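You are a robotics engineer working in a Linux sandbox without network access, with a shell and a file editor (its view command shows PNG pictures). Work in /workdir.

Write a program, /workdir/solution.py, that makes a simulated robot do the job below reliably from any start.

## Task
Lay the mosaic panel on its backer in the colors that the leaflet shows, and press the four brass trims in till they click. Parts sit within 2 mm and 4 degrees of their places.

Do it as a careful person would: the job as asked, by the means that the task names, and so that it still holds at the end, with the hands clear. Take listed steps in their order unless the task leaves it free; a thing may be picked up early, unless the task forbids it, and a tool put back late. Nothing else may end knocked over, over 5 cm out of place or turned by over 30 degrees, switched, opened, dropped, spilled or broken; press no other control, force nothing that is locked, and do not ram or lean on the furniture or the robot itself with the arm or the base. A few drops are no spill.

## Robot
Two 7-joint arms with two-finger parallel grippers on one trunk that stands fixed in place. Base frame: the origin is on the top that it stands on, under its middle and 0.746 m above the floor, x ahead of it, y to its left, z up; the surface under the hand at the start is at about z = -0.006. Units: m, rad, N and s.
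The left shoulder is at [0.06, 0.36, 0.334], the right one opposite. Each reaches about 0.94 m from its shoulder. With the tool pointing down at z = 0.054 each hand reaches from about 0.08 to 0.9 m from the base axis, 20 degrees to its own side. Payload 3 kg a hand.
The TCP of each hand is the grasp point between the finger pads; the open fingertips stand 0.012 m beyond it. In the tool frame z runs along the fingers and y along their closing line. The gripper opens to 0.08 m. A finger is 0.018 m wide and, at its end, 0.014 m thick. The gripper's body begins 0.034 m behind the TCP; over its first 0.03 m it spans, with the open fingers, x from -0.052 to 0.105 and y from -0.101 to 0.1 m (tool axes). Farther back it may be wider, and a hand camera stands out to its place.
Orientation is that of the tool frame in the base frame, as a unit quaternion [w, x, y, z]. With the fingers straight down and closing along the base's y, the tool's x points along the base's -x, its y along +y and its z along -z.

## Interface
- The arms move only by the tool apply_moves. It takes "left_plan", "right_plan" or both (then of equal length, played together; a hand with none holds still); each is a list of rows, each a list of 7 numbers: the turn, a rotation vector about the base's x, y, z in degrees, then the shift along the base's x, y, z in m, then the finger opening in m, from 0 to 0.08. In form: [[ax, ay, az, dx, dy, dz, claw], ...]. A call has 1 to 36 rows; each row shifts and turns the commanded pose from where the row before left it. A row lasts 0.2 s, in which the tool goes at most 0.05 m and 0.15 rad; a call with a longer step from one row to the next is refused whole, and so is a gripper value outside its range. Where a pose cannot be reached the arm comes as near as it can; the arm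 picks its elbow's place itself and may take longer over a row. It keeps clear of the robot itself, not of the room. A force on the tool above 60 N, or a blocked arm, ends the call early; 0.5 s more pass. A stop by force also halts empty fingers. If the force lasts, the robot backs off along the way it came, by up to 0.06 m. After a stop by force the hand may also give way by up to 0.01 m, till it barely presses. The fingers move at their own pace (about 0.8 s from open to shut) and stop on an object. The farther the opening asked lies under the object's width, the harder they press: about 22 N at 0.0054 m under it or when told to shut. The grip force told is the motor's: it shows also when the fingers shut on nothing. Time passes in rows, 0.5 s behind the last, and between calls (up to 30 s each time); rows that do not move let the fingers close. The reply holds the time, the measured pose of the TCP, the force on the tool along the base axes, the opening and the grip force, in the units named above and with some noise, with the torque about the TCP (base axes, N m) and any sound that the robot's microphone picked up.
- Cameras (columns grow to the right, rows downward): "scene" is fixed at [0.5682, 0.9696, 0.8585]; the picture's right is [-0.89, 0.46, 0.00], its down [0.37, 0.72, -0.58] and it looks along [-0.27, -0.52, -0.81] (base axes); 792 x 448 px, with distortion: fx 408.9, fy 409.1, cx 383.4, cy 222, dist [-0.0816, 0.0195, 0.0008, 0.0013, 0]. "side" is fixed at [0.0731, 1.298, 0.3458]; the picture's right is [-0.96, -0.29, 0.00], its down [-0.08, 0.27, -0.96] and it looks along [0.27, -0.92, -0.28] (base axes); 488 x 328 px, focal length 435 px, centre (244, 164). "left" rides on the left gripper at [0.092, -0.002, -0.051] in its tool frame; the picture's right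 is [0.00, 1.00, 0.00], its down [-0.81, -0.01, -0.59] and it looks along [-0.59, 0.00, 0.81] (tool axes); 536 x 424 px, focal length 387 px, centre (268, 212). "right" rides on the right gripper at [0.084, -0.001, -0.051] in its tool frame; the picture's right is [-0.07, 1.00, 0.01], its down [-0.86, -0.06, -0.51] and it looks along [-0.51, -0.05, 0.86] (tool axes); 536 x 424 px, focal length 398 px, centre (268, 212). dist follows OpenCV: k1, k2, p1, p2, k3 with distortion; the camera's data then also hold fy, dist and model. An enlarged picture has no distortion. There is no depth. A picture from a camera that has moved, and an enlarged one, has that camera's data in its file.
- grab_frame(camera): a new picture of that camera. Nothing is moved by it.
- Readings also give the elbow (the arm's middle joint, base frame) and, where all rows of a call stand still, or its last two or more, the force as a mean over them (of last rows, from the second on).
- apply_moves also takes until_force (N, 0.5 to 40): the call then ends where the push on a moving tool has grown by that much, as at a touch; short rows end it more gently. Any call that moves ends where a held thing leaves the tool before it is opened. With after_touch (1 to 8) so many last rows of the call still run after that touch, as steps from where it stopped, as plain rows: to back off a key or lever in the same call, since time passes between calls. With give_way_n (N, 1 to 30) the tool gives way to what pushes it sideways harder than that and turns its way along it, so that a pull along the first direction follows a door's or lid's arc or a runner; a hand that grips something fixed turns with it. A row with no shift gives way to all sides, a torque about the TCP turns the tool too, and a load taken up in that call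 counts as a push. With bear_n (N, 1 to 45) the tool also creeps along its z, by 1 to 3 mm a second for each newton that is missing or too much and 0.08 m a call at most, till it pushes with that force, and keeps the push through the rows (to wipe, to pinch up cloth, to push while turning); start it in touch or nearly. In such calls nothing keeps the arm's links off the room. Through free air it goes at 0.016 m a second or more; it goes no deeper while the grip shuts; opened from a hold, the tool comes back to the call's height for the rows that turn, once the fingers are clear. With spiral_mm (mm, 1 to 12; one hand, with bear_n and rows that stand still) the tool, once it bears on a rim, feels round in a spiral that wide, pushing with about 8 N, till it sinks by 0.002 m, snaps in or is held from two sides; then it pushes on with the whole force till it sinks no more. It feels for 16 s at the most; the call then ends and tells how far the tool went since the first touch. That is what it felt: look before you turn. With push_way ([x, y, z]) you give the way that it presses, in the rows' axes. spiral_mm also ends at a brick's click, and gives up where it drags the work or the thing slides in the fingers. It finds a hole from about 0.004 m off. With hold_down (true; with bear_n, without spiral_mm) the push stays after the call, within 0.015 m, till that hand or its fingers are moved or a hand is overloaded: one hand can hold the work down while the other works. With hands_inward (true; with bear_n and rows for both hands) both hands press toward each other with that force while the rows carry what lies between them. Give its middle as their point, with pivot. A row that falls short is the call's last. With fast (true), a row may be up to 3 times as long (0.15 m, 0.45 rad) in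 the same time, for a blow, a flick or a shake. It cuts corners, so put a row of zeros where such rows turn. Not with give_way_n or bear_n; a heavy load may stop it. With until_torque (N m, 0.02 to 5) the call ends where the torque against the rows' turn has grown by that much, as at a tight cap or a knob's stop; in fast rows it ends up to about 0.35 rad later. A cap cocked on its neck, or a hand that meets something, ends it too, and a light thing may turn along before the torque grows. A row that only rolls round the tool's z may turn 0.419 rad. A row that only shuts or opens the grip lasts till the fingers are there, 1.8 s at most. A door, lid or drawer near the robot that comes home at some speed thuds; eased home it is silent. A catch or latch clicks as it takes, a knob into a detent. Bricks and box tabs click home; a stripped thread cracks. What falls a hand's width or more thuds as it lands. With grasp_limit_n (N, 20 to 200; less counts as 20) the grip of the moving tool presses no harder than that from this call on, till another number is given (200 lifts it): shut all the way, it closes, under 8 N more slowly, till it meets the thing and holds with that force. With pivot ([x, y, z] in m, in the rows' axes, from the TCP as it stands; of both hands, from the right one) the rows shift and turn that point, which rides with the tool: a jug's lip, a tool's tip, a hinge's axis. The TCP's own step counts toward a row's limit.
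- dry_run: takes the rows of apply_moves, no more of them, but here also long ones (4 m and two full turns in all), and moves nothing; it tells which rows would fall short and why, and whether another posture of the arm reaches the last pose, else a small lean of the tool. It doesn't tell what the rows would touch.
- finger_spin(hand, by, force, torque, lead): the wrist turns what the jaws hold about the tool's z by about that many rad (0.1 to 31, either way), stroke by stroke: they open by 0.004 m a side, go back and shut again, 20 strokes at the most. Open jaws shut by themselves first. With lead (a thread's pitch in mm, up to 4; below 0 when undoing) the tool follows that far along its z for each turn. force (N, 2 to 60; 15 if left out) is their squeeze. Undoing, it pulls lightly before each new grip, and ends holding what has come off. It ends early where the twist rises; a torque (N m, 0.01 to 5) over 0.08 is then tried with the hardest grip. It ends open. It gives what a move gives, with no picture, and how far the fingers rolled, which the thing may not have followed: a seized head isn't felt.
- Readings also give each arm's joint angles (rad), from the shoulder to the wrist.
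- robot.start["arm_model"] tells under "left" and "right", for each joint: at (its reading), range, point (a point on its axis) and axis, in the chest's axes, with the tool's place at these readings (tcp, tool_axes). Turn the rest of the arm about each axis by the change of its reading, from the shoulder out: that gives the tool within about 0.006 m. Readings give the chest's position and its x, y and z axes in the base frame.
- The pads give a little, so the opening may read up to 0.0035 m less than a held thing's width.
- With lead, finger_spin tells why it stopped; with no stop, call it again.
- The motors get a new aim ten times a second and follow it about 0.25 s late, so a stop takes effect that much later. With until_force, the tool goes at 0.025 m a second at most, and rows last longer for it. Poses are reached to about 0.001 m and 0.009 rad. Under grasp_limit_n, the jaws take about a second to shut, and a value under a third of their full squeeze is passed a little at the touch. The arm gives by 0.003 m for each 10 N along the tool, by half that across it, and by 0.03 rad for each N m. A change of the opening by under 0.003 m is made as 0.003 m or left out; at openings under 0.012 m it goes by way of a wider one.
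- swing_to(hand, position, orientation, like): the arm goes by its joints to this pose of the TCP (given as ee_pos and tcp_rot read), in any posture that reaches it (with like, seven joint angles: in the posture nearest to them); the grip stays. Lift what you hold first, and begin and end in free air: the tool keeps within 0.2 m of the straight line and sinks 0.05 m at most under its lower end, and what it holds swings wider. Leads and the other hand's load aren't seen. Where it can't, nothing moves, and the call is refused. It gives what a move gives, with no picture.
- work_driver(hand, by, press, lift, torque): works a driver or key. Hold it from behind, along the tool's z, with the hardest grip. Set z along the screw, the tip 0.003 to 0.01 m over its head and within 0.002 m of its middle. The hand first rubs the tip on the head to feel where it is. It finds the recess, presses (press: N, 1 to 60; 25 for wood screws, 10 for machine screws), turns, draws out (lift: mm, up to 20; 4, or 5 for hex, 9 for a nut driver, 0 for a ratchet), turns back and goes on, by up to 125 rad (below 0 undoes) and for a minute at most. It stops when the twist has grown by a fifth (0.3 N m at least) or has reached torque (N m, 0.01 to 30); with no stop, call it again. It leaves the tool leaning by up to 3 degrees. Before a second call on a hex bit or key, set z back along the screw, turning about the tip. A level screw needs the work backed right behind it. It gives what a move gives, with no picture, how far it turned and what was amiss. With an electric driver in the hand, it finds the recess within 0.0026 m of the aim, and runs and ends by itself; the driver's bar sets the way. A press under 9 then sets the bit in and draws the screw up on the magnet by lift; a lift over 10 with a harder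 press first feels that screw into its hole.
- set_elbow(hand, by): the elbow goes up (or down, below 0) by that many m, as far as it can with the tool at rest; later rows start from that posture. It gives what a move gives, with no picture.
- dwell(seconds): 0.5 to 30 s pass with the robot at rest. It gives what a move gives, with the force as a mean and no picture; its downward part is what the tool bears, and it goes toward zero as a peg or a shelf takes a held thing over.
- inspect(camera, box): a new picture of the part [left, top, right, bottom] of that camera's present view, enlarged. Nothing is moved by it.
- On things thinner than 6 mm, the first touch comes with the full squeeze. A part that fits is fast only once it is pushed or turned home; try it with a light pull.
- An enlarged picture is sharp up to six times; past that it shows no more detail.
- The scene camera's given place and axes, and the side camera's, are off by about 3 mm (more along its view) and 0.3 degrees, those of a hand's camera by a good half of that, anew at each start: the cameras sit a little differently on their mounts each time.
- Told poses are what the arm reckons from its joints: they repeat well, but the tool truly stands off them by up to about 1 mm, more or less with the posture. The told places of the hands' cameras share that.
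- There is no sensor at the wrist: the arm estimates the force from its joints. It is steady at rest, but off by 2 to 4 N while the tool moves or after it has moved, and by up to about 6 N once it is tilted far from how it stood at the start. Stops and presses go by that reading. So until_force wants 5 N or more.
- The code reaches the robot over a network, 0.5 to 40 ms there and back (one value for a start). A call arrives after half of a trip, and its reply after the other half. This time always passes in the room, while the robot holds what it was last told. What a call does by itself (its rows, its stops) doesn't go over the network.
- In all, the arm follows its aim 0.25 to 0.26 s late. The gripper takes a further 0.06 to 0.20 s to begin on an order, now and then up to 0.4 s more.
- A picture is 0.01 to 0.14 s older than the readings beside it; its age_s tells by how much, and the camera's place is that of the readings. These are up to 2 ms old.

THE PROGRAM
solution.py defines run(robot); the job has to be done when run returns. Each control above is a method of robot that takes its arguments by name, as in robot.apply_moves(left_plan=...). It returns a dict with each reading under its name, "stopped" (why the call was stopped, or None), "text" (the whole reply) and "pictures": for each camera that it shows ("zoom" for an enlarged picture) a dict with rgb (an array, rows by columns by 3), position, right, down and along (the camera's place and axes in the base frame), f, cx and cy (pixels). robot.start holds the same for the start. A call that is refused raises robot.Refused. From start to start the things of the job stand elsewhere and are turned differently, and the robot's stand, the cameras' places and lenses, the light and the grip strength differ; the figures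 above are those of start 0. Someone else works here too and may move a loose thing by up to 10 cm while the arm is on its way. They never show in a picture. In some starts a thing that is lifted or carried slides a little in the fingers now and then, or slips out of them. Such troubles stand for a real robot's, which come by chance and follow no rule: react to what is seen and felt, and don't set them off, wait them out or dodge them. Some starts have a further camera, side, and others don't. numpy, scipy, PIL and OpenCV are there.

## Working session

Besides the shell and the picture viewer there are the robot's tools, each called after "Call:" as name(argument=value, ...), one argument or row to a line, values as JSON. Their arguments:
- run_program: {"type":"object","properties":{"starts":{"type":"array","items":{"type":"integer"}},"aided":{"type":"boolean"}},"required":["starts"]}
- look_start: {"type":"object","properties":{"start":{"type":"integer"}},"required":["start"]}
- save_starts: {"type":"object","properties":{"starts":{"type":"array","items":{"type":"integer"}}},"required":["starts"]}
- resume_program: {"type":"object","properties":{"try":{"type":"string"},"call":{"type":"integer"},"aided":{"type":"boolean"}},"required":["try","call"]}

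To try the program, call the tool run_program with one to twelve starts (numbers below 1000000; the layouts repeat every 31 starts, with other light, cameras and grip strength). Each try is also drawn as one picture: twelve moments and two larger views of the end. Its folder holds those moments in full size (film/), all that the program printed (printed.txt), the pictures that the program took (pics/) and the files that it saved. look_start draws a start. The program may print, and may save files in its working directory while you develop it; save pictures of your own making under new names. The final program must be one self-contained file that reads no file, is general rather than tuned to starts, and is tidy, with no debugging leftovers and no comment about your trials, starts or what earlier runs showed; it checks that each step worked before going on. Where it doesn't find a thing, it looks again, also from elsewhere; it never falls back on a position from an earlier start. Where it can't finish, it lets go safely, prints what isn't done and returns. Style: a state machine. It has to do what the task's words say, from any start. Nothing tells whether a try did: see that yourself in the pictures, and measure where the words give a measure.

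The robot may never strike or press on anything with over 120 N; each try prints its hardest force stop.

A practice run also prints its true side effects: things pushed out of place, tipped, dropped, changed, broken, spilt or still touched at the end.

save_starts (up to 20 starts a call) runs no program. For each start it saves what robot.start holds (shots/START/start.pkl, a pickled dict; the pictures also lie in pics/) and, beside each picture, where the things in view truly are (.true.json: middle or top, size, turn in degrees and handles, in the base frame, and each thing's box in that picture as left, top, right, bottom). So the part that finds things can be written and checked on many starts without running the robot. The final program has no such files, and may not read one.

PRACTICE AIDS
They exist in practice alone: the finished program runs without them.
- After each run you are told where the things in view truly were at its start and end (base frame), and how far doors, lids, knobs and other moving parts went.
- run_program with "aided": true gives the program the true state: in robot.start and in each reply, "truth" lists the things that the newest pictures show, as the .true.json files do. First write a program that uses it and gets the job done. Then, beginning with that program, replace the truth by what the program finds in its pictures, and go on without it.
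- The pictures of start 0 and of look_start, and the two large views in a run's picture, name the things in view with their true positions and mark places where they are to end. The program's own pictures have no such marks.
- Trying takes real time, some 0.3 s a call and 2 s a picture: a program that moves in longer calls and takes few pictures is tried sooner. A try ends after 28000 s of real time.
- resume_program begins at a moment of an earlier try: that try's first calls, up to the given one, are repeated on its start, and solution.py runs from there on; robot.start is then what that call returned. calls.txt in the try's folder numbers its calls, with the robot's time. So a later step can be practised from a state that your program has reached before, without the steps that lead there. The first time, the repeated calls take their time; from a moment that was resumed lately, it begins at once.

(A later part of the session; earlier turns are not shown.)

```bash
cd /workdir && sed -n 72,128p src/c_motion.py; cat src/g_plan.py
```

```text
        x, y, z = centres[..., 0], centres[..., 1], centres[..., 2] - self.table
        ahead = self.foot(y) + np.minimum(STAND_SLOPE * z, STAND_RECESS) - x
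        spare = (np.minimum.reduce([np.maximum(ahead, z - STAND_TOP), np.where(radii > 0, z - 0.022, np.inf),
                                    np.maximum(self.inside(centres), z - NEIGHBOURS_TOP)]) - radii).min(1)
        other_centres, other_radii = other.balls(other_q, None)
        fixed = np.vstack([np.c_[other_centres[0], other_radii], MAST_BALLS])
        feet = np.vstack([model.foot_balls(), other.foot_balls()])
        for balls, first, margin in ((fixed, 0, 0.012), (feet, 11, 0)):
            mine = centres[:, first:]
            squared = (mine ** 2).sum(2)[..., None] - 2 * mine @ balls[:, :3].T + (balls[:, :3] ** 2).sum(1)
            gaps = np.sqrt(np.abs(squared)) - radii[first:, None] - balls[:, 3]
            spare = np.minimum(spare, gaps.min((1, 2)) - margin)
        gaps = np.linalg.norm(centres[:, 17:, None] - centres[:, None, :6], axis=3) - radii[17:, None] - radii[:6]
        return np.minimum(spare, gaps.min((1, 2)) - 0.012)


class Arm:
    """Moves one arm and keeps its newest readings."""

    def __init__(self, robot, name, room):
        start = robot.start
        chest = Pose(np.array(start["chest position"]), np.array(start["chest axes"]).T)
        self.robot, self.name, self.room = robot, name, room
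        self.model = ArmModel(start["arm_model"][name], chest)
        self.other = None
        self.reply = start
        self.opening = FULL_OPEN
        self.load = None                              # the held part as a box in the tool frame
        self.camera = self.pose.inverse() * camera_pose(start["pictures"][name])
        self.mount = Pose(np.zeros(3), np.eye(3))     # the camera's true pose in its told one
        self.clicks = 0                               # heard while this arm moved
        self.barred = np.zeros((0, 7))                # postures that the arm could not get to

    @property
    def pose(self):
        w, x, y, z = self.reply[self.name + "_tcp_rot"]
        return Pose(np.array(self.reply[self.name + "_ee_pos"]), Rotation.from_quat([x, y, z, w]).as_matrix())

    @property
    def joints(self):
        return np.array(self.reply[self.name + "_joint angles"])

    @property
    def width(self):
        return self.reply[self.name + "_gripper_width"]

    @property
    def holds(self):
        """Whether the fingers have shut on something."""
        return self.opening == 0 and self.width > 4 * MM

    @property
    def tip(self):
        """The height of the fingertips."""
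        return float(self.pose.to_world(TIP * UP)[2])

    @property
# --------------------------------------------------------------------------
# Planning: which part goes in next, and what has to be moved for it
# --------------------------------------------------------------------------

SPACING = 24 * MM                 # round a part that is put down
LAG = 7 * MM                      # the backer follows the fingers that slide it within so much
LEANS = np.radians([0, -20, 18, -28])
ALL_ROUND = np.radians(np.arange(0, 360, 45))
SIDEWAYS = np.radians([90, -90])
TIPPING = np.radians(29)          # a tile that leans this far on its edge falls onto its face


@dataclass(frozen=True, eq=False)
class Move:
    """An arm takes a part to a goal on the table or in a slot, or drags a part or (with no part) the backer."""
    arm: Arm
    part: Part | None
    grip: Pose                    # the tool in the frame of the thing's box
    goal: Box
    start: np.ndarray             # the posture over the thing
    end: np.ndarray               # the posture over the goal
    cost: float
    slot: Slot | None = None
    drags: bool = False
    opening: float = 0.0          # of the fingers while they drag
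    tips: bool = False            # the part is tipped over at the goal
    then: "Move | None" = None    # the other arm takes the part over at the goal


def grip_pose(box, yaw, lean=0.0, along=0.0, side=0):
    """The tool in a box's frame, with the fingertips at the box's top. With a side, only one open finger is there."""
    tips = tool_pose([along, 0, (box.size[2] + FINGER_WIDE * abs(np.sin(lean))) / 2], yaw, lean)
    return tips.nudged([0, 0, 0, -0.09 * side, 0, 0]) * flat_pose(0, side * (FULL_OPEN + FINGER_THICK) / 2, -TIP, 0)


def square_grips(box, along=0.0):
    return [grip_pose(box, yaw, along=along) for yaw in (0, np.pi)]


def grip_span(box, grip):
    return float(np.abs(grip.rot[:, 1]) @ box.size)


def finger_room(box, grip):
    """The patch of table that the open fingers need."""
    size = np.array([FINGER_WIDE + 0.04 * np.sin(grip.tilt), grip_span(box, grip) + 2 * (PLAY + FINGER_THICK), 0])
    return Box(box.pose * flat_pose(*grip.pos, grip.yaw), size).grown(1.5 * MM)


def half_turns(box):
    return [box, Box(box.pose * flat_pose(0, 0, 0, np.pi), box.size)]


def sweep(box, goal):
    way = goal.pose.pos - box.pose.pos
    count = int(np.linalg.norm(way) / 0.01) + 1
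    return [box.shifted(way * step / count) for step in range(1, count + 1)]


def meets(box, others, margin=0.0):
    return any(box.gap(other) < margin for other in others
               if math.dist(box.pose.pos[:2], other.pose.pos[:2]) < box.radius + other.radius + 2 * margin)


def easiest(moves):
    return min(filter(None, moves), key=lambda move: move.cost, default=None)


class Planner:
    """Finds the next move for the things as they lie now."""

    def __init__(self, arms, backer, slots, parts, bench):
        self.arms, self.backer, self.slots, self.parts, self.bench = arms, backer, slots, parts, bench
        self.room = arms[0].room
        self.known = {}

    def reach(self, arm, tool):
        """The postures from which an arm can come down to a pose, and their strain."""
        key = (arm, *np.round(tool.pos, 3), *np.round(tool.rot, 2).flat)
            self.known[key] = arm.postures([tool.raised(-4 * MM), tool.raised(HOVER)], MM)

    def can_grip(self, arm, box):
        return any(len(self.reach(arm, way.pose * grip_pose(box, 0))[0]) for way in half_turns(box))

    def layers(self, slot, backer):
        """The arms that can lay a part into the slot."""
        return [arm for arm in self.arms if self.can_grip(arm, backer.seat(slot))]

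    def link(self, arm, part, grip, goal, **more):
        """The move that brings a part or the backer to a goal in the easiest postures, or None."""
        pose = (part or self.backer).box.pose
        starts, start_strain = self.reach(arm, (Pose(pose.pos, goal.pose.rot) if more.get("drags") else pose) * grip)
        ends, end_strain = self.reach(arm, goal.pose * grip) if len(starts) else (starts, start_strain)
        if not len(ends):
            return None
        apart = np.abs(starts[:, None] - ends).max(2)
        cost = (start_strain + 0.2 * np.abs(starts - arm.joints).max(1))[:, None] + end_strain + 0.6 * apart
        i, j = np.unravel_index(cost.argmin(), cost.shape)
        if more.get("drags") and apart[i, j] > 0.9:
            return None
        return Move(arm, part, grip, goal, starts[i], ends[j], cost[i, j], **more)

    def links(self, arms, part, grips, goals, **more):
        return filter(None, (self.link(arm, part, grip, goal, **more)
                             for goal in goals for arm in arms for grip in grips))

    def best(self, part, grips, goals, **more):
        return easiest(self.links(self.arms, part, grips, goals, **more))

    def others(self, part):
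        return [self.backer.box] + [other.box for other in self.parts if other is not part]

    def next_move(self, slots):
        """The next move toward filling one of these slots."""
        ready = [slot for slot in slots if self.layers(slot, self.backer)]
        if not ready:
            return self.first_step(lambda: self.slides(slots))
        pairs = [(part, slot) for slot in ready for part in self.parts if part.fits(slot)]
        if not pairs:
            raise Setback(f"no {ready[0]} is to be seen")
        moves = [self.best(part, square_grips(part.box), half_turns(self.backer.seat(slot)), slot=slot)
                 for part, slot in pairs if not meets(finger_room(part.box, grip_pose(part.box, 0)), self.others(part))]
        return easiest(moves) or self.first_step(
            lambda: (way for part, slot in pairs for way in self.shifts(part, self.layers(slot, self.backer), [])))

    # Parts that have fallen onto other things

    def hold(self, part, grip):
        """How far the open fingers get down beside a part, from its top."""
        solids = self.others(part) + self.backer.laid(self.slots)
        pads = finger_boxes(part.box.pose * grip, grip_span(part.box, grip) + 2 * PLAY)[:2]
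        return min(pad.bottom - max([self.room.table] + [box.top for box in solids if box.gap(pad) < PLAY])
                   for pad in pads)

    def rescues(self, part, slots):
        """What can be done with a stray part, the best first: nudge it home, right it, lift it off, or shove it."""
        box, flat = part.box, part.box.levelled()
        if part.upside_down:
            yield easiest(self.hand_overs(part, 2)) or easiest(self.hand_overs(part, 1))
            return
        for slot in filter(part.fits, slots):
            for seat in half_turns(self.backer.seat(slot)):
                if np.abs(seat.corners() - box.corners()).max() < 5.5 * MM and not part.on_side:
                    yield self.press_on(part, seat, slot)
        if part.on_side and box.bottom < self.room.table + MM:
            yield easiest(itertools.islice(self.tippings(part), 12) if part.kind in TILES else self.hand_overs(part, 1))
        lifts = (move for hold in (5, 3, 1.8) for move, _ in self.carries(part, self.arms, [], hold * MM))
        yield next(lifts, None)
        in_a_pocket = self.backer.box.contains(box.corners() + 2 * MM * UP).sum() == 4
        ways = [] if in_a_pocket else 14 * MM * np.vstack([flat.pose.rot.T[:2], -flat.pose.rot.T[:2]])
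        for way in sorted(ways, key=lambda way: way @ box.pose.rot[:, 2]):
            yield self.press_on(part, flat.shifted(way))

    def tippings(self, part):
        """Moves that stand a tile where the hand has room to tip it over, toward the y of the goal."""
        tall = [box for box in self.others(part) if box.top > self.room.table + 12 * MM]
        for spot in self.spots(part, [], part.box.size):
            for goal in half_turns(spot):
                if meets(Box(goal.pose * flat_pose(0, 0.1, 0, 0), np.array([0.09, 0.08, 0])), tall):
                    continue
                for move in self.links(self.arms, part, square_grips(part.box), [goal], tips=True):
                    tipped = (goal.pose.nudged([0, 0.02, 0, -TIPPING, 0, 0]) * move.grip).raised(HOVER)
                    with suppress(OutOfReach):
                        move.arm.posture(tipped, move.end)
                        yield move

    def hand_overs(self, trim, count):
        """Moves that roll a trim by quarter turns: one hand holds it up, the other takes it by its other two faces."""
        meeting = 0.3, np.clip(self.bench.pose.pos[1], -0.16, 0.16), self.room.table + 0.18
        spots = itertools.islice(self.spots(trim, [], (trim.box.rolled(1) if count % 2 else trim.box).size), 0, 90, 9)
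        goals = [way for spot in spots for way in half_turns(spot)]

        def passes(arms, part, along, side, left):
            grips = [grip for grip in square_grips(part.box, along) if self.hold(part, grip) > 5 * MM]
            if not left:
                yield from self.links(arms, part, grips, goals)
                return
            ways = [flat_pose(*meeting, heading).nudged([0, 0, 0, side * np.pi / 4, 0, 0]) for heading in ALL_ROUND]
            for give in self.links(arms, part, grips, [Box(way, part.box.size) for way in ways]):
                takes = passes([give.arm.other], replace(part, box=give.goal.rolled(-side)), -along, side, left - 1)
                if take := easiest(take for take in takes if take.arm.clearance(take.start, give.end)[0] > 0):
                    yield replace(give, then=take, cost=give.cost + take.cost)

        for along, side in itertools.product((-0.042, 0.042), (-1, 1)):
            yield from passes(self.arms, trim, along, side, count)

    # Making room. A way is a move with the patches of table that have to be free for it.

    def first_step(self, ways):
        """The first move of the least blocked way. As a last resort, what is dragged pushes the blockers along."""
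        for spare in range(5):
            if move := self.unblock(ways(), spare, [], []):
                return move
        for move, _ in ways():
            if move.drags:
                return move
        raise Setback("there is no room to get at the next part or its place")

    def blockers(self, part, patches):
        return tuple(other for other in self.parts if other is not part and meets(other.box, patches))

    def unblock(self, ways, spare, keep_free, waiting):
        """The first move of the first of the ways for which no more than spare other parts have to be moved."""
        tried = set()
        for move, patches in ways:
            blockers = self.blockers(move.part, patches)
            if not blockers:
                return move
            if len(blockers) <= spare and blockers not in tried and not set(blockers) & set(waiting):
                tried.add(blockers)
                steps = [self.unblock(self.shifts(part, self.arms, keep_free + patches), spare - len(blockers),
                                      keep_free + patches, [*waiting, move.part]) for part in blockers]
                if all(steps):
                    return steps[0]
        return None

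    def shifts(self, part, takers, keep_free):
        """Ways to bring a part to where one of the takers can grip it squarely."""
        yield from self.carries(part, takers, keep_free)
        yield from self.drags(part, takers, keep_free)
        for crowd in (1, 2):
            yield from itertools.islice(self.carries(part, takers, keep_free, crowd=crowd), 3)

    def spots(self, part, keep_free, size, crowd=0):
        """Places on the table for a part, as boxes of that size, the nearest first; crowd other parts lie there now."""
        points = grid(self.bench.pose, *self.bench.size[:2] / 2, 0.02).reshape(-1, 3)
        fixed = [self.backer.box] + [Box(flat_pose(*arm.model.shoulder, 0), np.full(3, 0.17)) for arm in self.arms]
        for point in sorted(points, key=lambda point: np.linalg.norm(point - part.box.pose.pos)):
            for yaw in (0, np.pi / 2):
                box = Box(Pose(point + size[2] / 2 * UP, turn_z(self.backer.pose.yaw + yaw)), size)
                inside = np.abs(self.bench.pose.to_local(box.corners()))[:, :2] < self.bench.size[:2] / 2
                if (inside.all() and self.room.stand_gap(box) > 0.05 and self.room.inside(box.corners()).min() > 0.08
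                        and not meets(box, fixed, SPACING) and not meets(box, keep_free, 6 * MM)
                        and len(self.blockers(part, [box.grown(SPACING)])) == crowd):
                    yield box

    def resting_places(self, arm):
        """Free spots where an arm can lay down what it holds, each with the posture over it."""
        held = Part("", Box(arm.pose * arm.load.pose, arm.load.size))
        for spot in self.spots(held, [], held.box.size):
            for goal in half_turns(spot):
                for q in arm.postures([(goal.pose * arm.load.pose.inverse()).raised(by) for by in (0, HOVER)])[0][:1]:
                    yield goal, q

    def carries(self, part, takers, keep_free, hold=0.0, crowd=0):
        box = part.box
        alongs = np.array([0, 0.5, -0.5, 1, -1]) * (box.size[0] / 2 - 0.012)
        spots = None
        for lean, along in itertools.product(LEANS, alongs):
            by_the_ends = along == 0 and box.size[0] + 2 * PLAY < FULL_OPEN
            for yaw in (0, np.pi / 2) if by_the_ends else (0,):
                grips = [grip_pose(box, way, lean, along) for way in (yaw, yaw + np.pi)]
                patches = [finger_room(box, grip) for grip in grips]
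                hindered = self.hold(part, grips[0]) < hold if part.stray else meets(self.backer.box, patches)
                if hindered or not self.best(part, grips, [box]):
                    continue
                spots = spots or list(self.spots(part, keep_free, box.size, crowd))
                moves = (self.best(part, grips, half_turns(spot)) for spot in spots
                         if any(self.can_grip(arm, spot) for arm in takers))
                if move := easiest(itertools.islice(filter(None, moves), 8)):
                    yield move, [*patches, move.goal.grown(SPACING)]

    def press_on(self, part, goal, slot=None):
        """The move that drags a part to a goal under the fingertips, or None."""
        for side, along, lean in itertools.product((0, 1, -1), (0, 0.3, -0.3), LEANS):
            grips = [grip_pose(goal, yaw, lean, along * goal.size[0], side) for yaw in ALL_ROUND]
            if move := self.best(part, grips, [goal], slot=slot, drags=True, opening=abs(side) * FULL_OPEN):
                return move
        return None

    def drags(self, part, takers, keep_free):
        box = part.box
        outside = max(0.0, self.bench.gap(Box(box.pose, 0 * UP)))
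        for distance, heading in itertools.product((0.012, 0.025, 0.04, 0.06, 0.09, 0.12, 0.16, 0.2), ALL_ROUND):
            goal = box.shifted(distance * turn_z(box.pose.yaw + heading)[:, 0])
            patches = [*sweep(box, goal), finger_room(goal, grip_pose(goal, 0)).grown(4 * MM)]
            if (meets(self.backer.box, patches, 2 * MM) or meets(goal, keep_free, 6 * MM)
                    or self.room.stand_gap(goal) < 0.02 or self.bench.gap(Box(goal.pose, 0 * UP)) > outside):
                continue
            arms = takers if any(self.can_grip(arm, box) for arm in takers) else self.arms
            if any(self.can_grip(arm, goal) for arm in arms) and (move := self.press_on(part, goal)):
                yield move, patches

    def footholds(self, side):
        """Points of the backer from which the fingertips cannot slip far toward that side.

        In an empty pocket a rib stops them, in an empty channel the tiles, and on the outer row a trim.
        """
        for slot in self.slots:
            leeway = SIZES[slot.kind][0] / 2 - FINGER_THICK - 2 * PLAY
            if slot.kind in TILES and not slot.filled:
                yield np.clip(0, slot.x - leeway, slot.x + leeway) * self.backer.scale, slot.y * self.backer.scale
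            elif slot.kind == "long trim" and slot.filled == (slot.y * side > 0):
                yield 0, np.sign(slot.y) * FIELD[1] / 2 * self.backer.scale - side * (FINGER_WIDE / 2 + MM)

    def haul(self, way):
        """The move that slides the backer across its rows, or None. Pulled on its middle line it stays straight."""
        goal, side, moves = self.backer.changed([0, way, 0, 0, 0]).box, np.sign(way), []
        for (x, y), lean in itertools.product(self.footholds(side), (0, -0.13, 0.13)):
            grips = [grip_pose(goal, yaw, lean).shifted([x, y, 0]) for yaw in SIDEWAYS]
            if move := self.best(None, grips, [goal], drags=True):
                moves.append(replace(move, cost=move.cost + 8 * abs(lean) + 100 * abs(x) - 8 * side * y))
        return easiest(moves)

    def slides(self, slots):
        """Ways to slide the backer so that the hand has room over the slots: over all, else over one."""
        for enough, far, side in itertools.product((all, any), np.arange(1, 8) * 0.01, (-1, 1)):
            stops = [self.backer.changed([0, side * (far + more), 0, 0, 0]) for more in (0, LAG)]
            if (self.room.stand_gap(stops[1].box) > min(5 * MM, self.room.stand_gap(self.backer.box))
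                    and enough(all(self.layers(slot, stop) for stop in stops) for slot in slots)
                    and (move := self.haul(side * (far + LAG)))):
                yield move, [patch.grown(2 * MM) for patch in sweep(self.backer.box, move.goal)]
```

```bash
cd /workdir && sed -n 1,290p src/h_job.py
```

```text
# --------------------------------------------------------------------------
# The job
# --------------------------------------------------------------------------

STEEP = np.radians(-25)           # with this lean a hand's camera looks nearly straight down
GAUGE_VIEWS = ((90, 0, 0.24), (90, -25, 0.17), (180, 0, 0.26), (-90, 0, 0.16), (-90, -25, 0.27),
               (-135, 0, 0.3), (-110, 10, 0.24), (135, 0, 0.3))     # yaw, lean, distance
TILE_GRIP, TRIM_GRIP = 3.5 * MM, 4.5 * MM         # how far down its sides the fingers hold a part
MOST_SETBACKS, MOST_MOVES = 14, 40                # with no slot filled in between
MOST_TRIES = 5                                    # at a stray part that does not move


class Job:
    """The state machine. Each state is a method that returns the next state.

    clear > find > scout > gauge > survey > choose, and from there:
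        pick > place > seat or latch > choose      lays a tile or a trim
        pick > put > choose, or drag > choose      makes room
        fish > put, or shove                       rescues a part that has fallen onto something
        fish > tip_over, or fish > hand_over > put rights a part that has fallen onto its side
        inspect > finish                           when all slots are filled
    A Setback in any state leads to let_go > regain > search > choose.
    """

    def __init__(self, robot):
        self.robot, self.room = robot, Room()
        self.arms = left, right = [Arm(robot, name, self.room) for name in HANDS]
        left.other, right.other = right, left
        self.backer = self.bench = self.mat_tint = self.move = None
        self.slots, self.parts = [], []
        self.suspect = []                         # places where a missing part may lie
        self.rescued = []                         # places where a stray part was tackled
        self.slid = 0.0                           # how far the robot has slid the backer across its rows
        self.setbacks = self.moves = self.inspections = 0
        self.surveyed = False

    def run(self):
        state = self.clear
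        while state:
            try:
                state = state()
            except (Setback, self.robot.Refused) as trouble:
                print(f"{state.__name__}: {trouble}")
                self.setbacks += 1
                state = self.let_go

    # Looking

    def look(self, point, distance, yaws, leans, arm=None, near=None):
        """A view of a point from the handiest of the given sides."""
        options = []
        for one, yaw, (rank, lean) in itertools.product([arm] if arm else self.arms, yaws, enumerate(leans)):
            for q, strain in zip(*one.vantage(np.asarray(point, float), distance, yaw, lean)):
                way = np.abs(q - one.joints).max() if near is None else 4 * np.abs(q - near).max()
                options.append((strain + 0.3 * way + 0.6 * rank, one, q))
        if not options:
            raise OutOfReach("no camera can be brought there")
        _, arm, q = min(options, key=lambda option: option[0])
        arm.go(q)
        return arm.snap()

    def scan(self, ys):
        """Views from high above along the table; after each setback they are taken from a little elsewhere."""
        dx, dy = 0.04 * np.sin(2.4 * self.setbacks), 0.08 * np.sin(1.3 * self.setbacks)
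        for arm in self.arms:
            arm.set_fingers(FULL_OPEN)
        for y in ys:
            with suppress(OutOfReach):
                yield self.look([0.3 + dx, y + dy, self.room.table], 0.46, SIDEWAYS, [STEEP, 0])

    def circle(self, point, distance):
        """Views of a point from three sides."""
        for arm in self.arms:
            arm.set_fingers(FULL_OPEN)
        for yaw in np.radians([75, 180, -75]) + 0.4 * np.sin(2.4 * self.setbacks):
            for far in (distance, distance + 0.07, 0.45):
                with suppress(OutOfReach):
                    yield self.look(point, far, yaw + np.radians([0, -30, 30]), [STEEP / 4, -STEEP / 3, STEEP])
                    break

    def grey(self, view):
        """How the backer's grey looks in a view."""
        return mat_colour(view, self.backer) / self.mat_tint

    def sizes(self, kinds):
        return {kind: SIZES[kind] * self.backer.scale for kind in kinds}

    def open_slots(self):
        return [slot for slot in self.slots if not slot.filled]

    def planner(self):
        return Planner(self.arms, self.backer, self.slots, self.parts, self.bench)

    def missing(self):
        """The kinds and colours of which fewer loose parts are known than are needed."""
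        return list(Counter((slot.kind, slot.colour) for slot in self.open_slots())
                    - Counter((part.kind, part.colour) for part in self.parts))

    def track_backer(self, arm=None, least=0.67):
        """Look at the whole backer and bring its pose up to date."""
        view = self.look(self.backer.box.pose.pos, 0.36, ALL_ROUND, [STEEP, 0], arm)
        backer, score = follow_backer(view, self.backer, self.slots)
        if score < least:
            raise Setback("the backer is not where it was")
        self.backer = backer

    def track_part(self, part, arm, near):
        """Look at a part from close by and bring its pose up to date."""
        box = part.box
        leans = [*np.roll([STEEP, 0], self.setbacks + (part.kind in TILES)), -STEEP]
        distance = 0.1 + 0.95 * box.size[0] + 0.025 * (self.setbacks % 4)
        view = self.look(box.pose.pos, distance, box.pose.yaw + ALL_ROUND, leans, arm, near)
        found = find_parts(view, {part.kind: box.size}, box.pose.pos - box.size[2] / 2 * UP, box.size[0] / 2 + 0.04,
                           self.grey(view), lambda other: np.linalg.norm(other.pose.pos - box.pose.pos) < 0.02, 0.45)
        if not found or colour_gap(found[0].tint, TINTS[part.colour]) > 0.35:
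            raise Setback(f"the {part.colour} {part.kind} is not where it was")
        part.box = found[0].box
        return float(np.abs(part.box.pose.pos - box.pose.pos).max())

    # States: getting to know the table

    def clear(self):
        """Lift both hands over the leaflet stands and take them aside."""
        for arm in self.arms:
            arm.rise(max(0.0, 0.36 - arm.pose.pos[2]))
        for arm in self.arms:
            arm.park()
        return self.find

    def find(self):
        """Search the table for the backer, outward from its last place or from the middle."""
        first = self.backer.pose.pos[1] if self.backer else 0.05
        scales = [self.backer.scale] if self.bench else np.arange(0.84, 1.17, 0.015)
        for view in self.scan(first + 0.14 * np.array([0, -1, 1, 2, 3, -2, -3, 4, -4, 5, -5])):
            if backer := find_backer(view, self.room.table, scales):
                self.backer = backer
                if self.bench:
                    self.track_backer(least=0.5)
                    return self.search
                self.mat_tint = mat_colour(view, backer) / view.usual_colour(backer.face())
                return self.scout
        raise Setback("the backer is nowhere to be seen")

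    def scout(self):
        """See where the leaflet stands begin, and read the leaflet."""
        y = self.backer.pose.pos[1]
        views = list(self.scan(y + np.linspace(0.36, -0.36, 5)))
        self.room.foot_y, self.room.foot_x = find_stands(views, self.backer)
        self.room.ends = find_ends(views, self.backer, self.room)
        readings = [rows for view in views for rows in read_leaflet(view)]
        for at in y + np.array([-0.2, -0.1, 0.1, 0.3, -0.4]):
            rows = max(readings, key=readings.count, default=None)
            if readings.count(rows) > 1:
                self.slots = make_slots(rows)
                return self.gauge
            readings += read_leaflet(self.look([self.room.foot(at), at, 0.05], 0.38, ALL_ROUND[3:6], [0]))
        raise Setback("the leaflet cannot be read")

    def gauge(self):
        """Measure the backer's size and height, and how the cameras truly sit on the hands."""
        first, second = sorted(self.arms, key=lambda arm: np.linalg.norm(arm.model.shoulder - self.backer.pose.pos))
        views = list(itertools.islice(self.gauge_views(first), 5))
        _, backer = calibrate(views, self.backer, (0.02, 0.02, 0.05, 0.03))
        crest = backer.to_world([0, ROW_PITCH / 2, PLATE[2] + RIB_HIGH])
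        error = self.feel(first, crest, backer.pose.yaw + np.delete(ALL_ROUND, [0, 4]), 12 * MM)
        first.rise(0.04)
        if abs(error) > 5 * MM:
            raise Setback("the backer is not at the height at which it was seen")
        first.mount, self.backer = calibrate(views, backer.changed([0, 0, error, 0, 0]), (0.02, 0.3 * MM, 0.05, 0.03))
        self.room.table = self.backer.pose.pos[2]
        views = list(itertools.islice(self.gauge_views(second), 5))
        if len(views) > 2:
            second.mount, _ = calibrate(views, self.backer, (0.7 * MM, 0.5 * MM, 0.003, 0.001))
        self.bench = Box(flat_pose(0.37, self.backer.pose.pos[1] + 0.03, self.room.table, 0), np.array([0.5, 0.8, 0]))
        return self.survey

    def gauge_views(self, arm):
        """One arm's views of the backer from many sides; where its middle is too far off, of its nearer end."""
        middle = self.backer.box.pose.pos
        nearer = np.array([0, np.sign(arm.model.shoulder[1] - middle[1]), 0])
        for yaw, lean, distance in GAUGE_VIEWS:
            for by in (0, 0.06, 0.12):
                with suppress(OutOfReach):
                    yield self.look(middle + by * nearer, distance, np.radians([yaw]), np.radians([lean]), arm)
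                    break

    def feel(self, arm, point, yaws, depth):
        """Touch down on a point with the shut fingers; gives how much higher than the point they stop."""
        poses = [tool_pose(point + TIP * UP, yaw) for yaw in yaws]
        q, strain = map(np.concatenate, zip(*(arm.postures([pose, pose.raised(HOVER)]) for pose in poses)))
        if not len(q):
            raise OutOfReach("the hand has no room there")
        arm.set_fingers(0)
        arm.go(q[np.argmin(strain + 0.3 * np.abs(q - arm.joints).max(1))])
        return arm.touch(point[2] - depth) - point[2]

    def survey(self):
        """Find a loose part on the table for each open slot."""
        slots, backer, table, y = self.open_slots(), self.backer, self.room.table, self.bench.pose.pos[1]
        sizes = self.sizes({slot.kind for slot in slots})

        def on_table(box):
            return (box.gap(backer.box) > -4 * MM and self.room.stand_gap(box) > -0.015
                    and self.room.inside(box.pose.pos) > -0.06)

        sightings = []
        for stations in (np.linspace(-0.39, 0.36, 6), np.linspace(0.44, -0.46, 7)):
            for view in self.scan(y + stations):
                sightings += find_parts(view, sizes, aim_point(view, table), 0.33, self.grey(view), on_table)
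            self.parts = merge_parts(sightings, slots)
            if not self.missing():
                break
        self.surveyed = True
        self.suspect = [*backer.to_world([[-0.06, 0, 0], [0.06, 0, 0]]),
                        *self.bench.pose.to_world([[x, dy, 0] for dy in (0.2, 0.36, -0.25, -0.4) for x in (0.04, -0.14)])]
        return self.search

    def search(self):
        """Look closely at the next suspect place for parts that are missing."""
        missing = self.missing()
        if not missing or not self.suspect:
            return self.choose
        place, sizes = np.append(self.suspect.pop(0)[:2], self.room.table), self.sizes(SIZES)
        radius = 0.1 + max(sizes[kind][0] for kind, _ in missing) / 2
        views = list(self.circle(place, 0.12 + radius))
        for kind, colour in missing if len(views) > 1 else []:
            seats = [self.backer.seat(slot) for slot in self.open_slots() if (slot.kind, slot.colour) == (kind, colour)]
            box, score = find_stray(views, list(map(self.grey, views)), sizes[kind], colour, place, radius,
                                    seats, self.may_lie)
            if score > 0.62:
                self.parts.append(fallen_part(kind, colour, box, self.room.table))
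        return self.search

    def may_lie(self, box, slack):
        """Whether a missing part can lie like this."""
        solids = [self.backer.box.shifted(-RIB_HIGH * UP), *self.backer.laid(self.slots)]
        solids += [part.box for part in self.parts]
        return (self.room.stand_gap(box) > -0.015 and self.tries_at(box) < MOST_TRIES
                and can_rest(box, solids, self.room.table, slack))

    def tries_at(self, box):
        return sum(np.linalg.norm(place - box.pose.pos) < 5 * MM for place in self.rescued)

    def choose(self):
        """Decide on the next move: the leaflet's steps go in their order, then the backer goes back to its place."""
        planner = self.planner()
        slots = [slot for slot in self.open_slots() if slot.step == self.open_slots()[0].step]
        self.move, self.moves = None, self.moves + 1
        if self.moves > MOST_MOVES:
            return self.finish
        for part in self.parts:
            if part.stray:
                self.rescued.append(part.box.pose.pos)
                moves = itertools.cycle(filter(None, planner.rescues(part, slots)))
                self.move = next(itertools.islice(moves, self.tries_at(part.box) - 1, None), None)
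                if not self.move:
                    self.parts.remove(part)
                    raise Setback(f"the fallen {part.kind} is out of reach")
                return self.shove if self.move.drags else self.fish
        if slots and not self.surveyed and (self.missing() or self.setbacks > 1):
            return self.survey
        if slots:
            self.move = planner.next_move(slots)
        elif abs(self.slid) > 0.03:
            self.move = next(filter(None, (planner.haul(-share * self.slid) for share in (0.85, 0.7, 0.5, 0.3))), None)
        if not self.move:
            return self.inspect
        return self.drag if self.move.drags else self.pick

    # States: moving things

    def pick(self):
        """Grip the chosen part and lift it."""
        move, arm, part = self.move, self.move.arm, self.move.part
        planned = part.box
        arm.set_fingers(grip_span(planned, move.grip) + 2 * PLAY)
        if self.track_part(part, arm, move.start) > 4 * MM:
            return self.choose
        box = part.box = min(half_turns(part.box), key=lambda way: abs(wrap(way.pose.yaw - planned.pose.yaw)))
        arm.aim((box.pose * move.grip).raised(HOVER - box.size[2]), move.start)
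        floor = arm.touch(box.bottom - 6 * MM)
        if floor > box.bottom + 3 * MM + FINGER_WIDE / 2 * np.sin(move.grip.tilt):
            raise Setback("something lies under the fingers")
        box = box.shifted((floor - box.bottom) * UP) if move.slot else box
        depth = TILE_GRIP if part.kind in TILES else TRIM_GRIP
        arm.rise_to(box.top - depth if move.slot else floor + 2 * MM)
        self.lift(box)
        self.check_grip()
        return self.place if move.slot else self.put
```

```bash
cd /workdir && sed -n 290,540p src/h_job.py
```

```text
    def fish(self):
        """Grip a stray part as deeply as the things round it allow, and lift it."""
        move, arm, box = self.move, self.move.arm, self.move.part.box
        arm.set_fingers(grip_span(box, move.grip) + 3 * PLAY)
        arm.aim((box.pose * move.grip).raised(HOVER), move.start)
        if arm.sink(arm.tip - HOVER - (5 if move.tips else 9) * MM):
            arm.rise_to(arm.tip + 0.7 * MM)
        self.lift(box)
        if not arm.holds:
            raise Setback(f"the {move.part.kind} was not caught")
        return self.hand_over if move.then else self.tip_over if move.tips else self.put

    def hand_over(self):
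        """Pass the held trim to the other hand."""
        give, take = self.move, self.move.then
        giver, taker, box = give.arm, take.arm, take.part.box
        giver.aim(give.goal.pose * giver.load.pose.inverse(), give.end)
        self.check_grip()
        taker.set_fingers(0.035)
        taker.travel(taker.posture(box.pose * take.grip * flat_pose(0, 0, -0.05, 0), take.start))
        taker.advance(0.05 + 0.75 * box.size[2])
        taker.set_fingers(0)
        giver.release()
        giver.advance(-0.07)
        self.move, taker.load = take, Box(taker.pose.inverse() * box.pose, box.size)
        self.check_grip()
        return self.hand_over if take.then else self.put

    def tip_over(self):
        """Stand the held tile on its edge, lean it over and let it fall onto its face."""
        move, arm, goal = self.move, self.move.arm, self.move.goal
        arm.set_down(goal, move.end)
        arm.rise_to(arm.tip + 2 * MM)
        arm.roll(-TIPPING * goal.pose.rot[:, 0], goal.pose.to_world(goal.size * [0, 0.5, -0.5]))
        arm.release()
        arm.advance(-0.07)
        self.suspect = [goal.pose.pos]
        return self.search

    def lift(self, box):
        arm = self.move.arm
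        arm.set_fingers(0)
        arm.load = Box(Pose(arm.pose.to_local(box.pose.pos) * [1, 0, 1], self.move.grip.rot.T), box.size)
        self.parts.remove(self.move.part)
        arm.rise(arm.passing_height + 6 * MM - box.bottom)

    def check_grip(self):
        if not -4 * MM < self.move.arm.width - grip_span(self.move.goal, self.move.grip) < 1.5 * MM:
            raise Setback(f"the {self.move.part.kind} is not held as it should be")

    def put(self):
        """Set the held part down at its new place on the table."""
        move = self.move
        move.arm.set_down(move.goal, move.end)
        move.arm.release()
        move.arm.rise(0.05)
        if move.part.stray:
            self.suspect = [move.goal.pose.pos]
            return self.search
        self.parts.append(replace(move.part, box=move.goal))
        return self.choose

    def drag(self):
        """Slide a part or the backer over the mat under the fingertips."""
        move, part = self.move, self.move.part
        planned, goal = (part or self.backer).box.pose.pos, move.goal.pose.pos
        box = self.track(move.start)
        if np.linalg.norm(box.pose.pos - planned) > 4 * MM:
            return self.choose
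        self.slide(box, min(30, 8 + 4 * self.setbacks) if part else 8)
        if part:
            part.box = move.goal
        else:
            self.backer = Backer(self.backer.pose.shifted(goal - box.pose.pos), self.backer.scale)
            self.slid += (goal - box.pose.pos) @ box.pose.rot[:, 1]
        for pushed in self.planner().blockers(part, [move.goal]):
            self.parts.remove(pushed)
            self.surveyed = False
        move.arm.set_fingers(FULL_OPEN)
        after = self.track(move.end).pose.pos
        self.slid += 0 if part else (after - goal) @ box.pose.rot[:, 1]
        if np.linalg.norm(after - box.pose.pos) < 4 * MM:
            raise Setback("it would not slide")
        return self.choose

    def shove(self):
        """Slide a stray part into its seat, or else to where it may be easier to grip."""
        move = self.move
        self.parts.remove(move.part)
        self.slide(move.part.box.levelled(), 6)
        if move.slot:
            return self.seat if move.slot.kind in TILES else self.latch
        self.suspect = [move.goal.pose.pos]
        return self.regain

    def slide(self, box, force):
        move, arm = self.move, self.move.arm
        arm.set_fingers(move.opening)
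        arm.aim((Pose(box.pose.pos, move.goal.pose.rot) * move.grip).raised(HOVER), move.start)
        arm.touch(box.top - 8 * MM)
        jammed = arm.play(arm.rows() * 3 + arm.rows((move.goal.pose.pos - box.pose.pos) * [1, 1, 0], speed=0.035),
                          bear_n=force)
        arm.rise(0.012 if move.slot else 0.05)
        if jammed:
            raise Setback("it would not slide")

    def track(self, near):
        """The box of the thing that is being moved, as it is seen now."""
        if self.move.part:
            self.track_part(self.move.part, self.move.arm, near)
        else:
            self.track_backer(self.move.arm)
        return (self.move.part or self.backer).box

    def place(self):
        """Bring the held part over its slot, line it up by sight and let it down."""
        move, arm, slot = self.move, self.move.arm, self.move.slot
        arm.bring(move.goal, move.end)
        view = arm.snap()
        self.check_grip()
        held, held_score = fit_held(view, Box(arm.pose * arm.load.pose, arm.load.size))
        if held_score < 0.4:
            raise Setback(f"the {slot.kind} has shifted in the fingers")
        backer, score = locate_backer(view, self.backer, self.slots, [held.grown(MM)])
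        if score < 0.7:
            raise Setback("the backer is not where it was")
        self.backer = Backer(flat_pose(*backer.pose.pos[:2], self.room.table, backer.pose.yaw), backer.scale)
        seat = self.backer.seat(slot)
        level = arm.tip - (held.bottom - seat.bottom)
        arm.aim(tool_pose(arm.pose.pos + (seat.pose.pos - held.pose.pos) * [1, 1, 0],
                          arm.pose.yaw + wrap(seat.pose.yaw - arm.pose.yaw, np.pi)), arm.joints)
        lack = arm.touch(level - 7 * MM) - level
        self.check_grip()
        if lack > (6.5 * MM if slot.kind in TILES else 3 * MM):
            raise Setback(f"the {slot.kind} does not go down into its place")
        if slot.kind in TILES:
            arm.rise_to(arm.tip + 1.2 * MM)
        arm.release()
        return self.seat if slot.kind in TILES else self.latch

    def seat(self):
        """Wipe over the tile, which pushes a raised edge in, and feel whether it lies flush."""
        arm, slot = self.move.arm, self.move.slot
        top = self.backer.seat(slot).top
        arm.rise_to(max(arm.tip, top + 1.3 * MM))
        arm.set_fingers(0)
        if arm.holds:
            raise Setback(f"the {slot} stands proud")
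        arm.rise(4 * MM)
        if arm.touch(top - 4 * MM) > top + 1.5 * MM:
            raise Setback(f"the {slot} does not lie flush")
        return self.done_with(slot)

    def latch(self):
        """Press on the trim, ever harder, till it has clicked. One that lies flush and stays silent is upside down."""
        arm, slot = self.move.arm, self.move.slot
        seat = self.backer.seat(slot)
        arm.rise(seat.top + 7 * MM - arm.tip)
        arm.set_fingers(0)
        arm.touch(seat.top - 3.5 * MM)
        latched = sum(other.filled and other.kind not in TILES for other in self.slots)
        for force in (14, 28, 40, 47, 52, 53):
            arm.press(force)
            flush = arm.tip < seat.top + 1.8 * MM
            if flush and arm.clicks + arm.other.clicks > latched:
                return self.done_with(slot)
        if flush:
            self.parts.append(Part(slot.kind, seat, slot.colour, stray=True, upside_down=True))
        raise Setback(f"the {slot} has not clicked")

    def done_with(self, slot):
        slot.filled = True
        self.setbacks = self.moves = 0
        self.rescued.clear()
        self.move.arm.rise(0.045)
        return self.choose

    # States: ending

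    def inspect(self):
        """Compare the finished panel with the leaflet from three sides; a slot that looks wrong is taken up again."""
        self.track_backer()
        views = [(view, self.grey(view)) for view in self.circle(self.backer.box.pose.pos, 0.34)]
        for slot in self.slots:
            if slot.kind in TILES:
                colours = [(top_colour(view, self.backer.seat(slot)), grey) for view, grey in views]
                slot.filled = any(seen is not None and is_colour(seen / grey, slot.colour) for seen, grey in colours)
        self.inspections += 1
        self.suspect = [self.backer.seat(slot).pose.pos for slot in self.open_slots()]
        return self.search if self.suspect and self.inspections == 1 else self.finish

    def let_go(self):
        """After a setback: put down what is held and lift the hands."""
        for arm in self.arms:
            if arm.load and arm.holds:
                self.unload(arm)
            with suppress(Setback, self.robot.Refused):
                arm.release()
                arm.rise(max(0.0, self.room.table + 0.07 - arm.tip))
        move, self.move, self.surveyed = self.move, None, False
        if move and move.part in self.parts:
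            self.parts.remove(move.part)
            self.suspect = [move.part.box.pose.pos]
        elif move:
            self.suspect = [move.arm.pose.pos]
        if self.setbacks >= MOST_SETBACKS:
            return self.finish
        return self.regain if self.bench else self.find

    def unload(self, arm):
        """Bring a held part down on a free spot or, if none can be reached, on whatever lies under it."""
        for goal, like in itertools.islice(self.planner().resting_places(arm), 0, 60, 15):
            with suppress(Setback, self.robot.Refused):
                arm.rise(max(0.0, arm.passing_height + 0.02 - arm.tip))
                if arm.holds:
                    arm.set_down(goal, like)
                return
        with suppress(Setback, self.robot.Refused):
            arm.roll(np.cross(UP, arm.pose.rot[:, 2]), arm.pose.pos)
            arm.sink(self.room.table)

    def regain(self):
        """See whether the backer is still in its place."""
        try:
            self.track_backer()
        except Setback:
            self.setbacks += 1
            return self.find if self.setbacks < MOST_SETBACKS else self.finish
        return self.search

    def finish(self):
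        for arm in self.arms:
            with suppress(Setback, self.robot.Refused):
                arm.park()
        if self.inspections and not self.open_slots():
            print("The mosaic is laid and all four trims have clicked.")
        else:
            print("Not done:", ", ".join(map(str, self.open_slots())) or "the last check" if self.slots else "the panel")


def run(robot):
    Job(robot).run()
```

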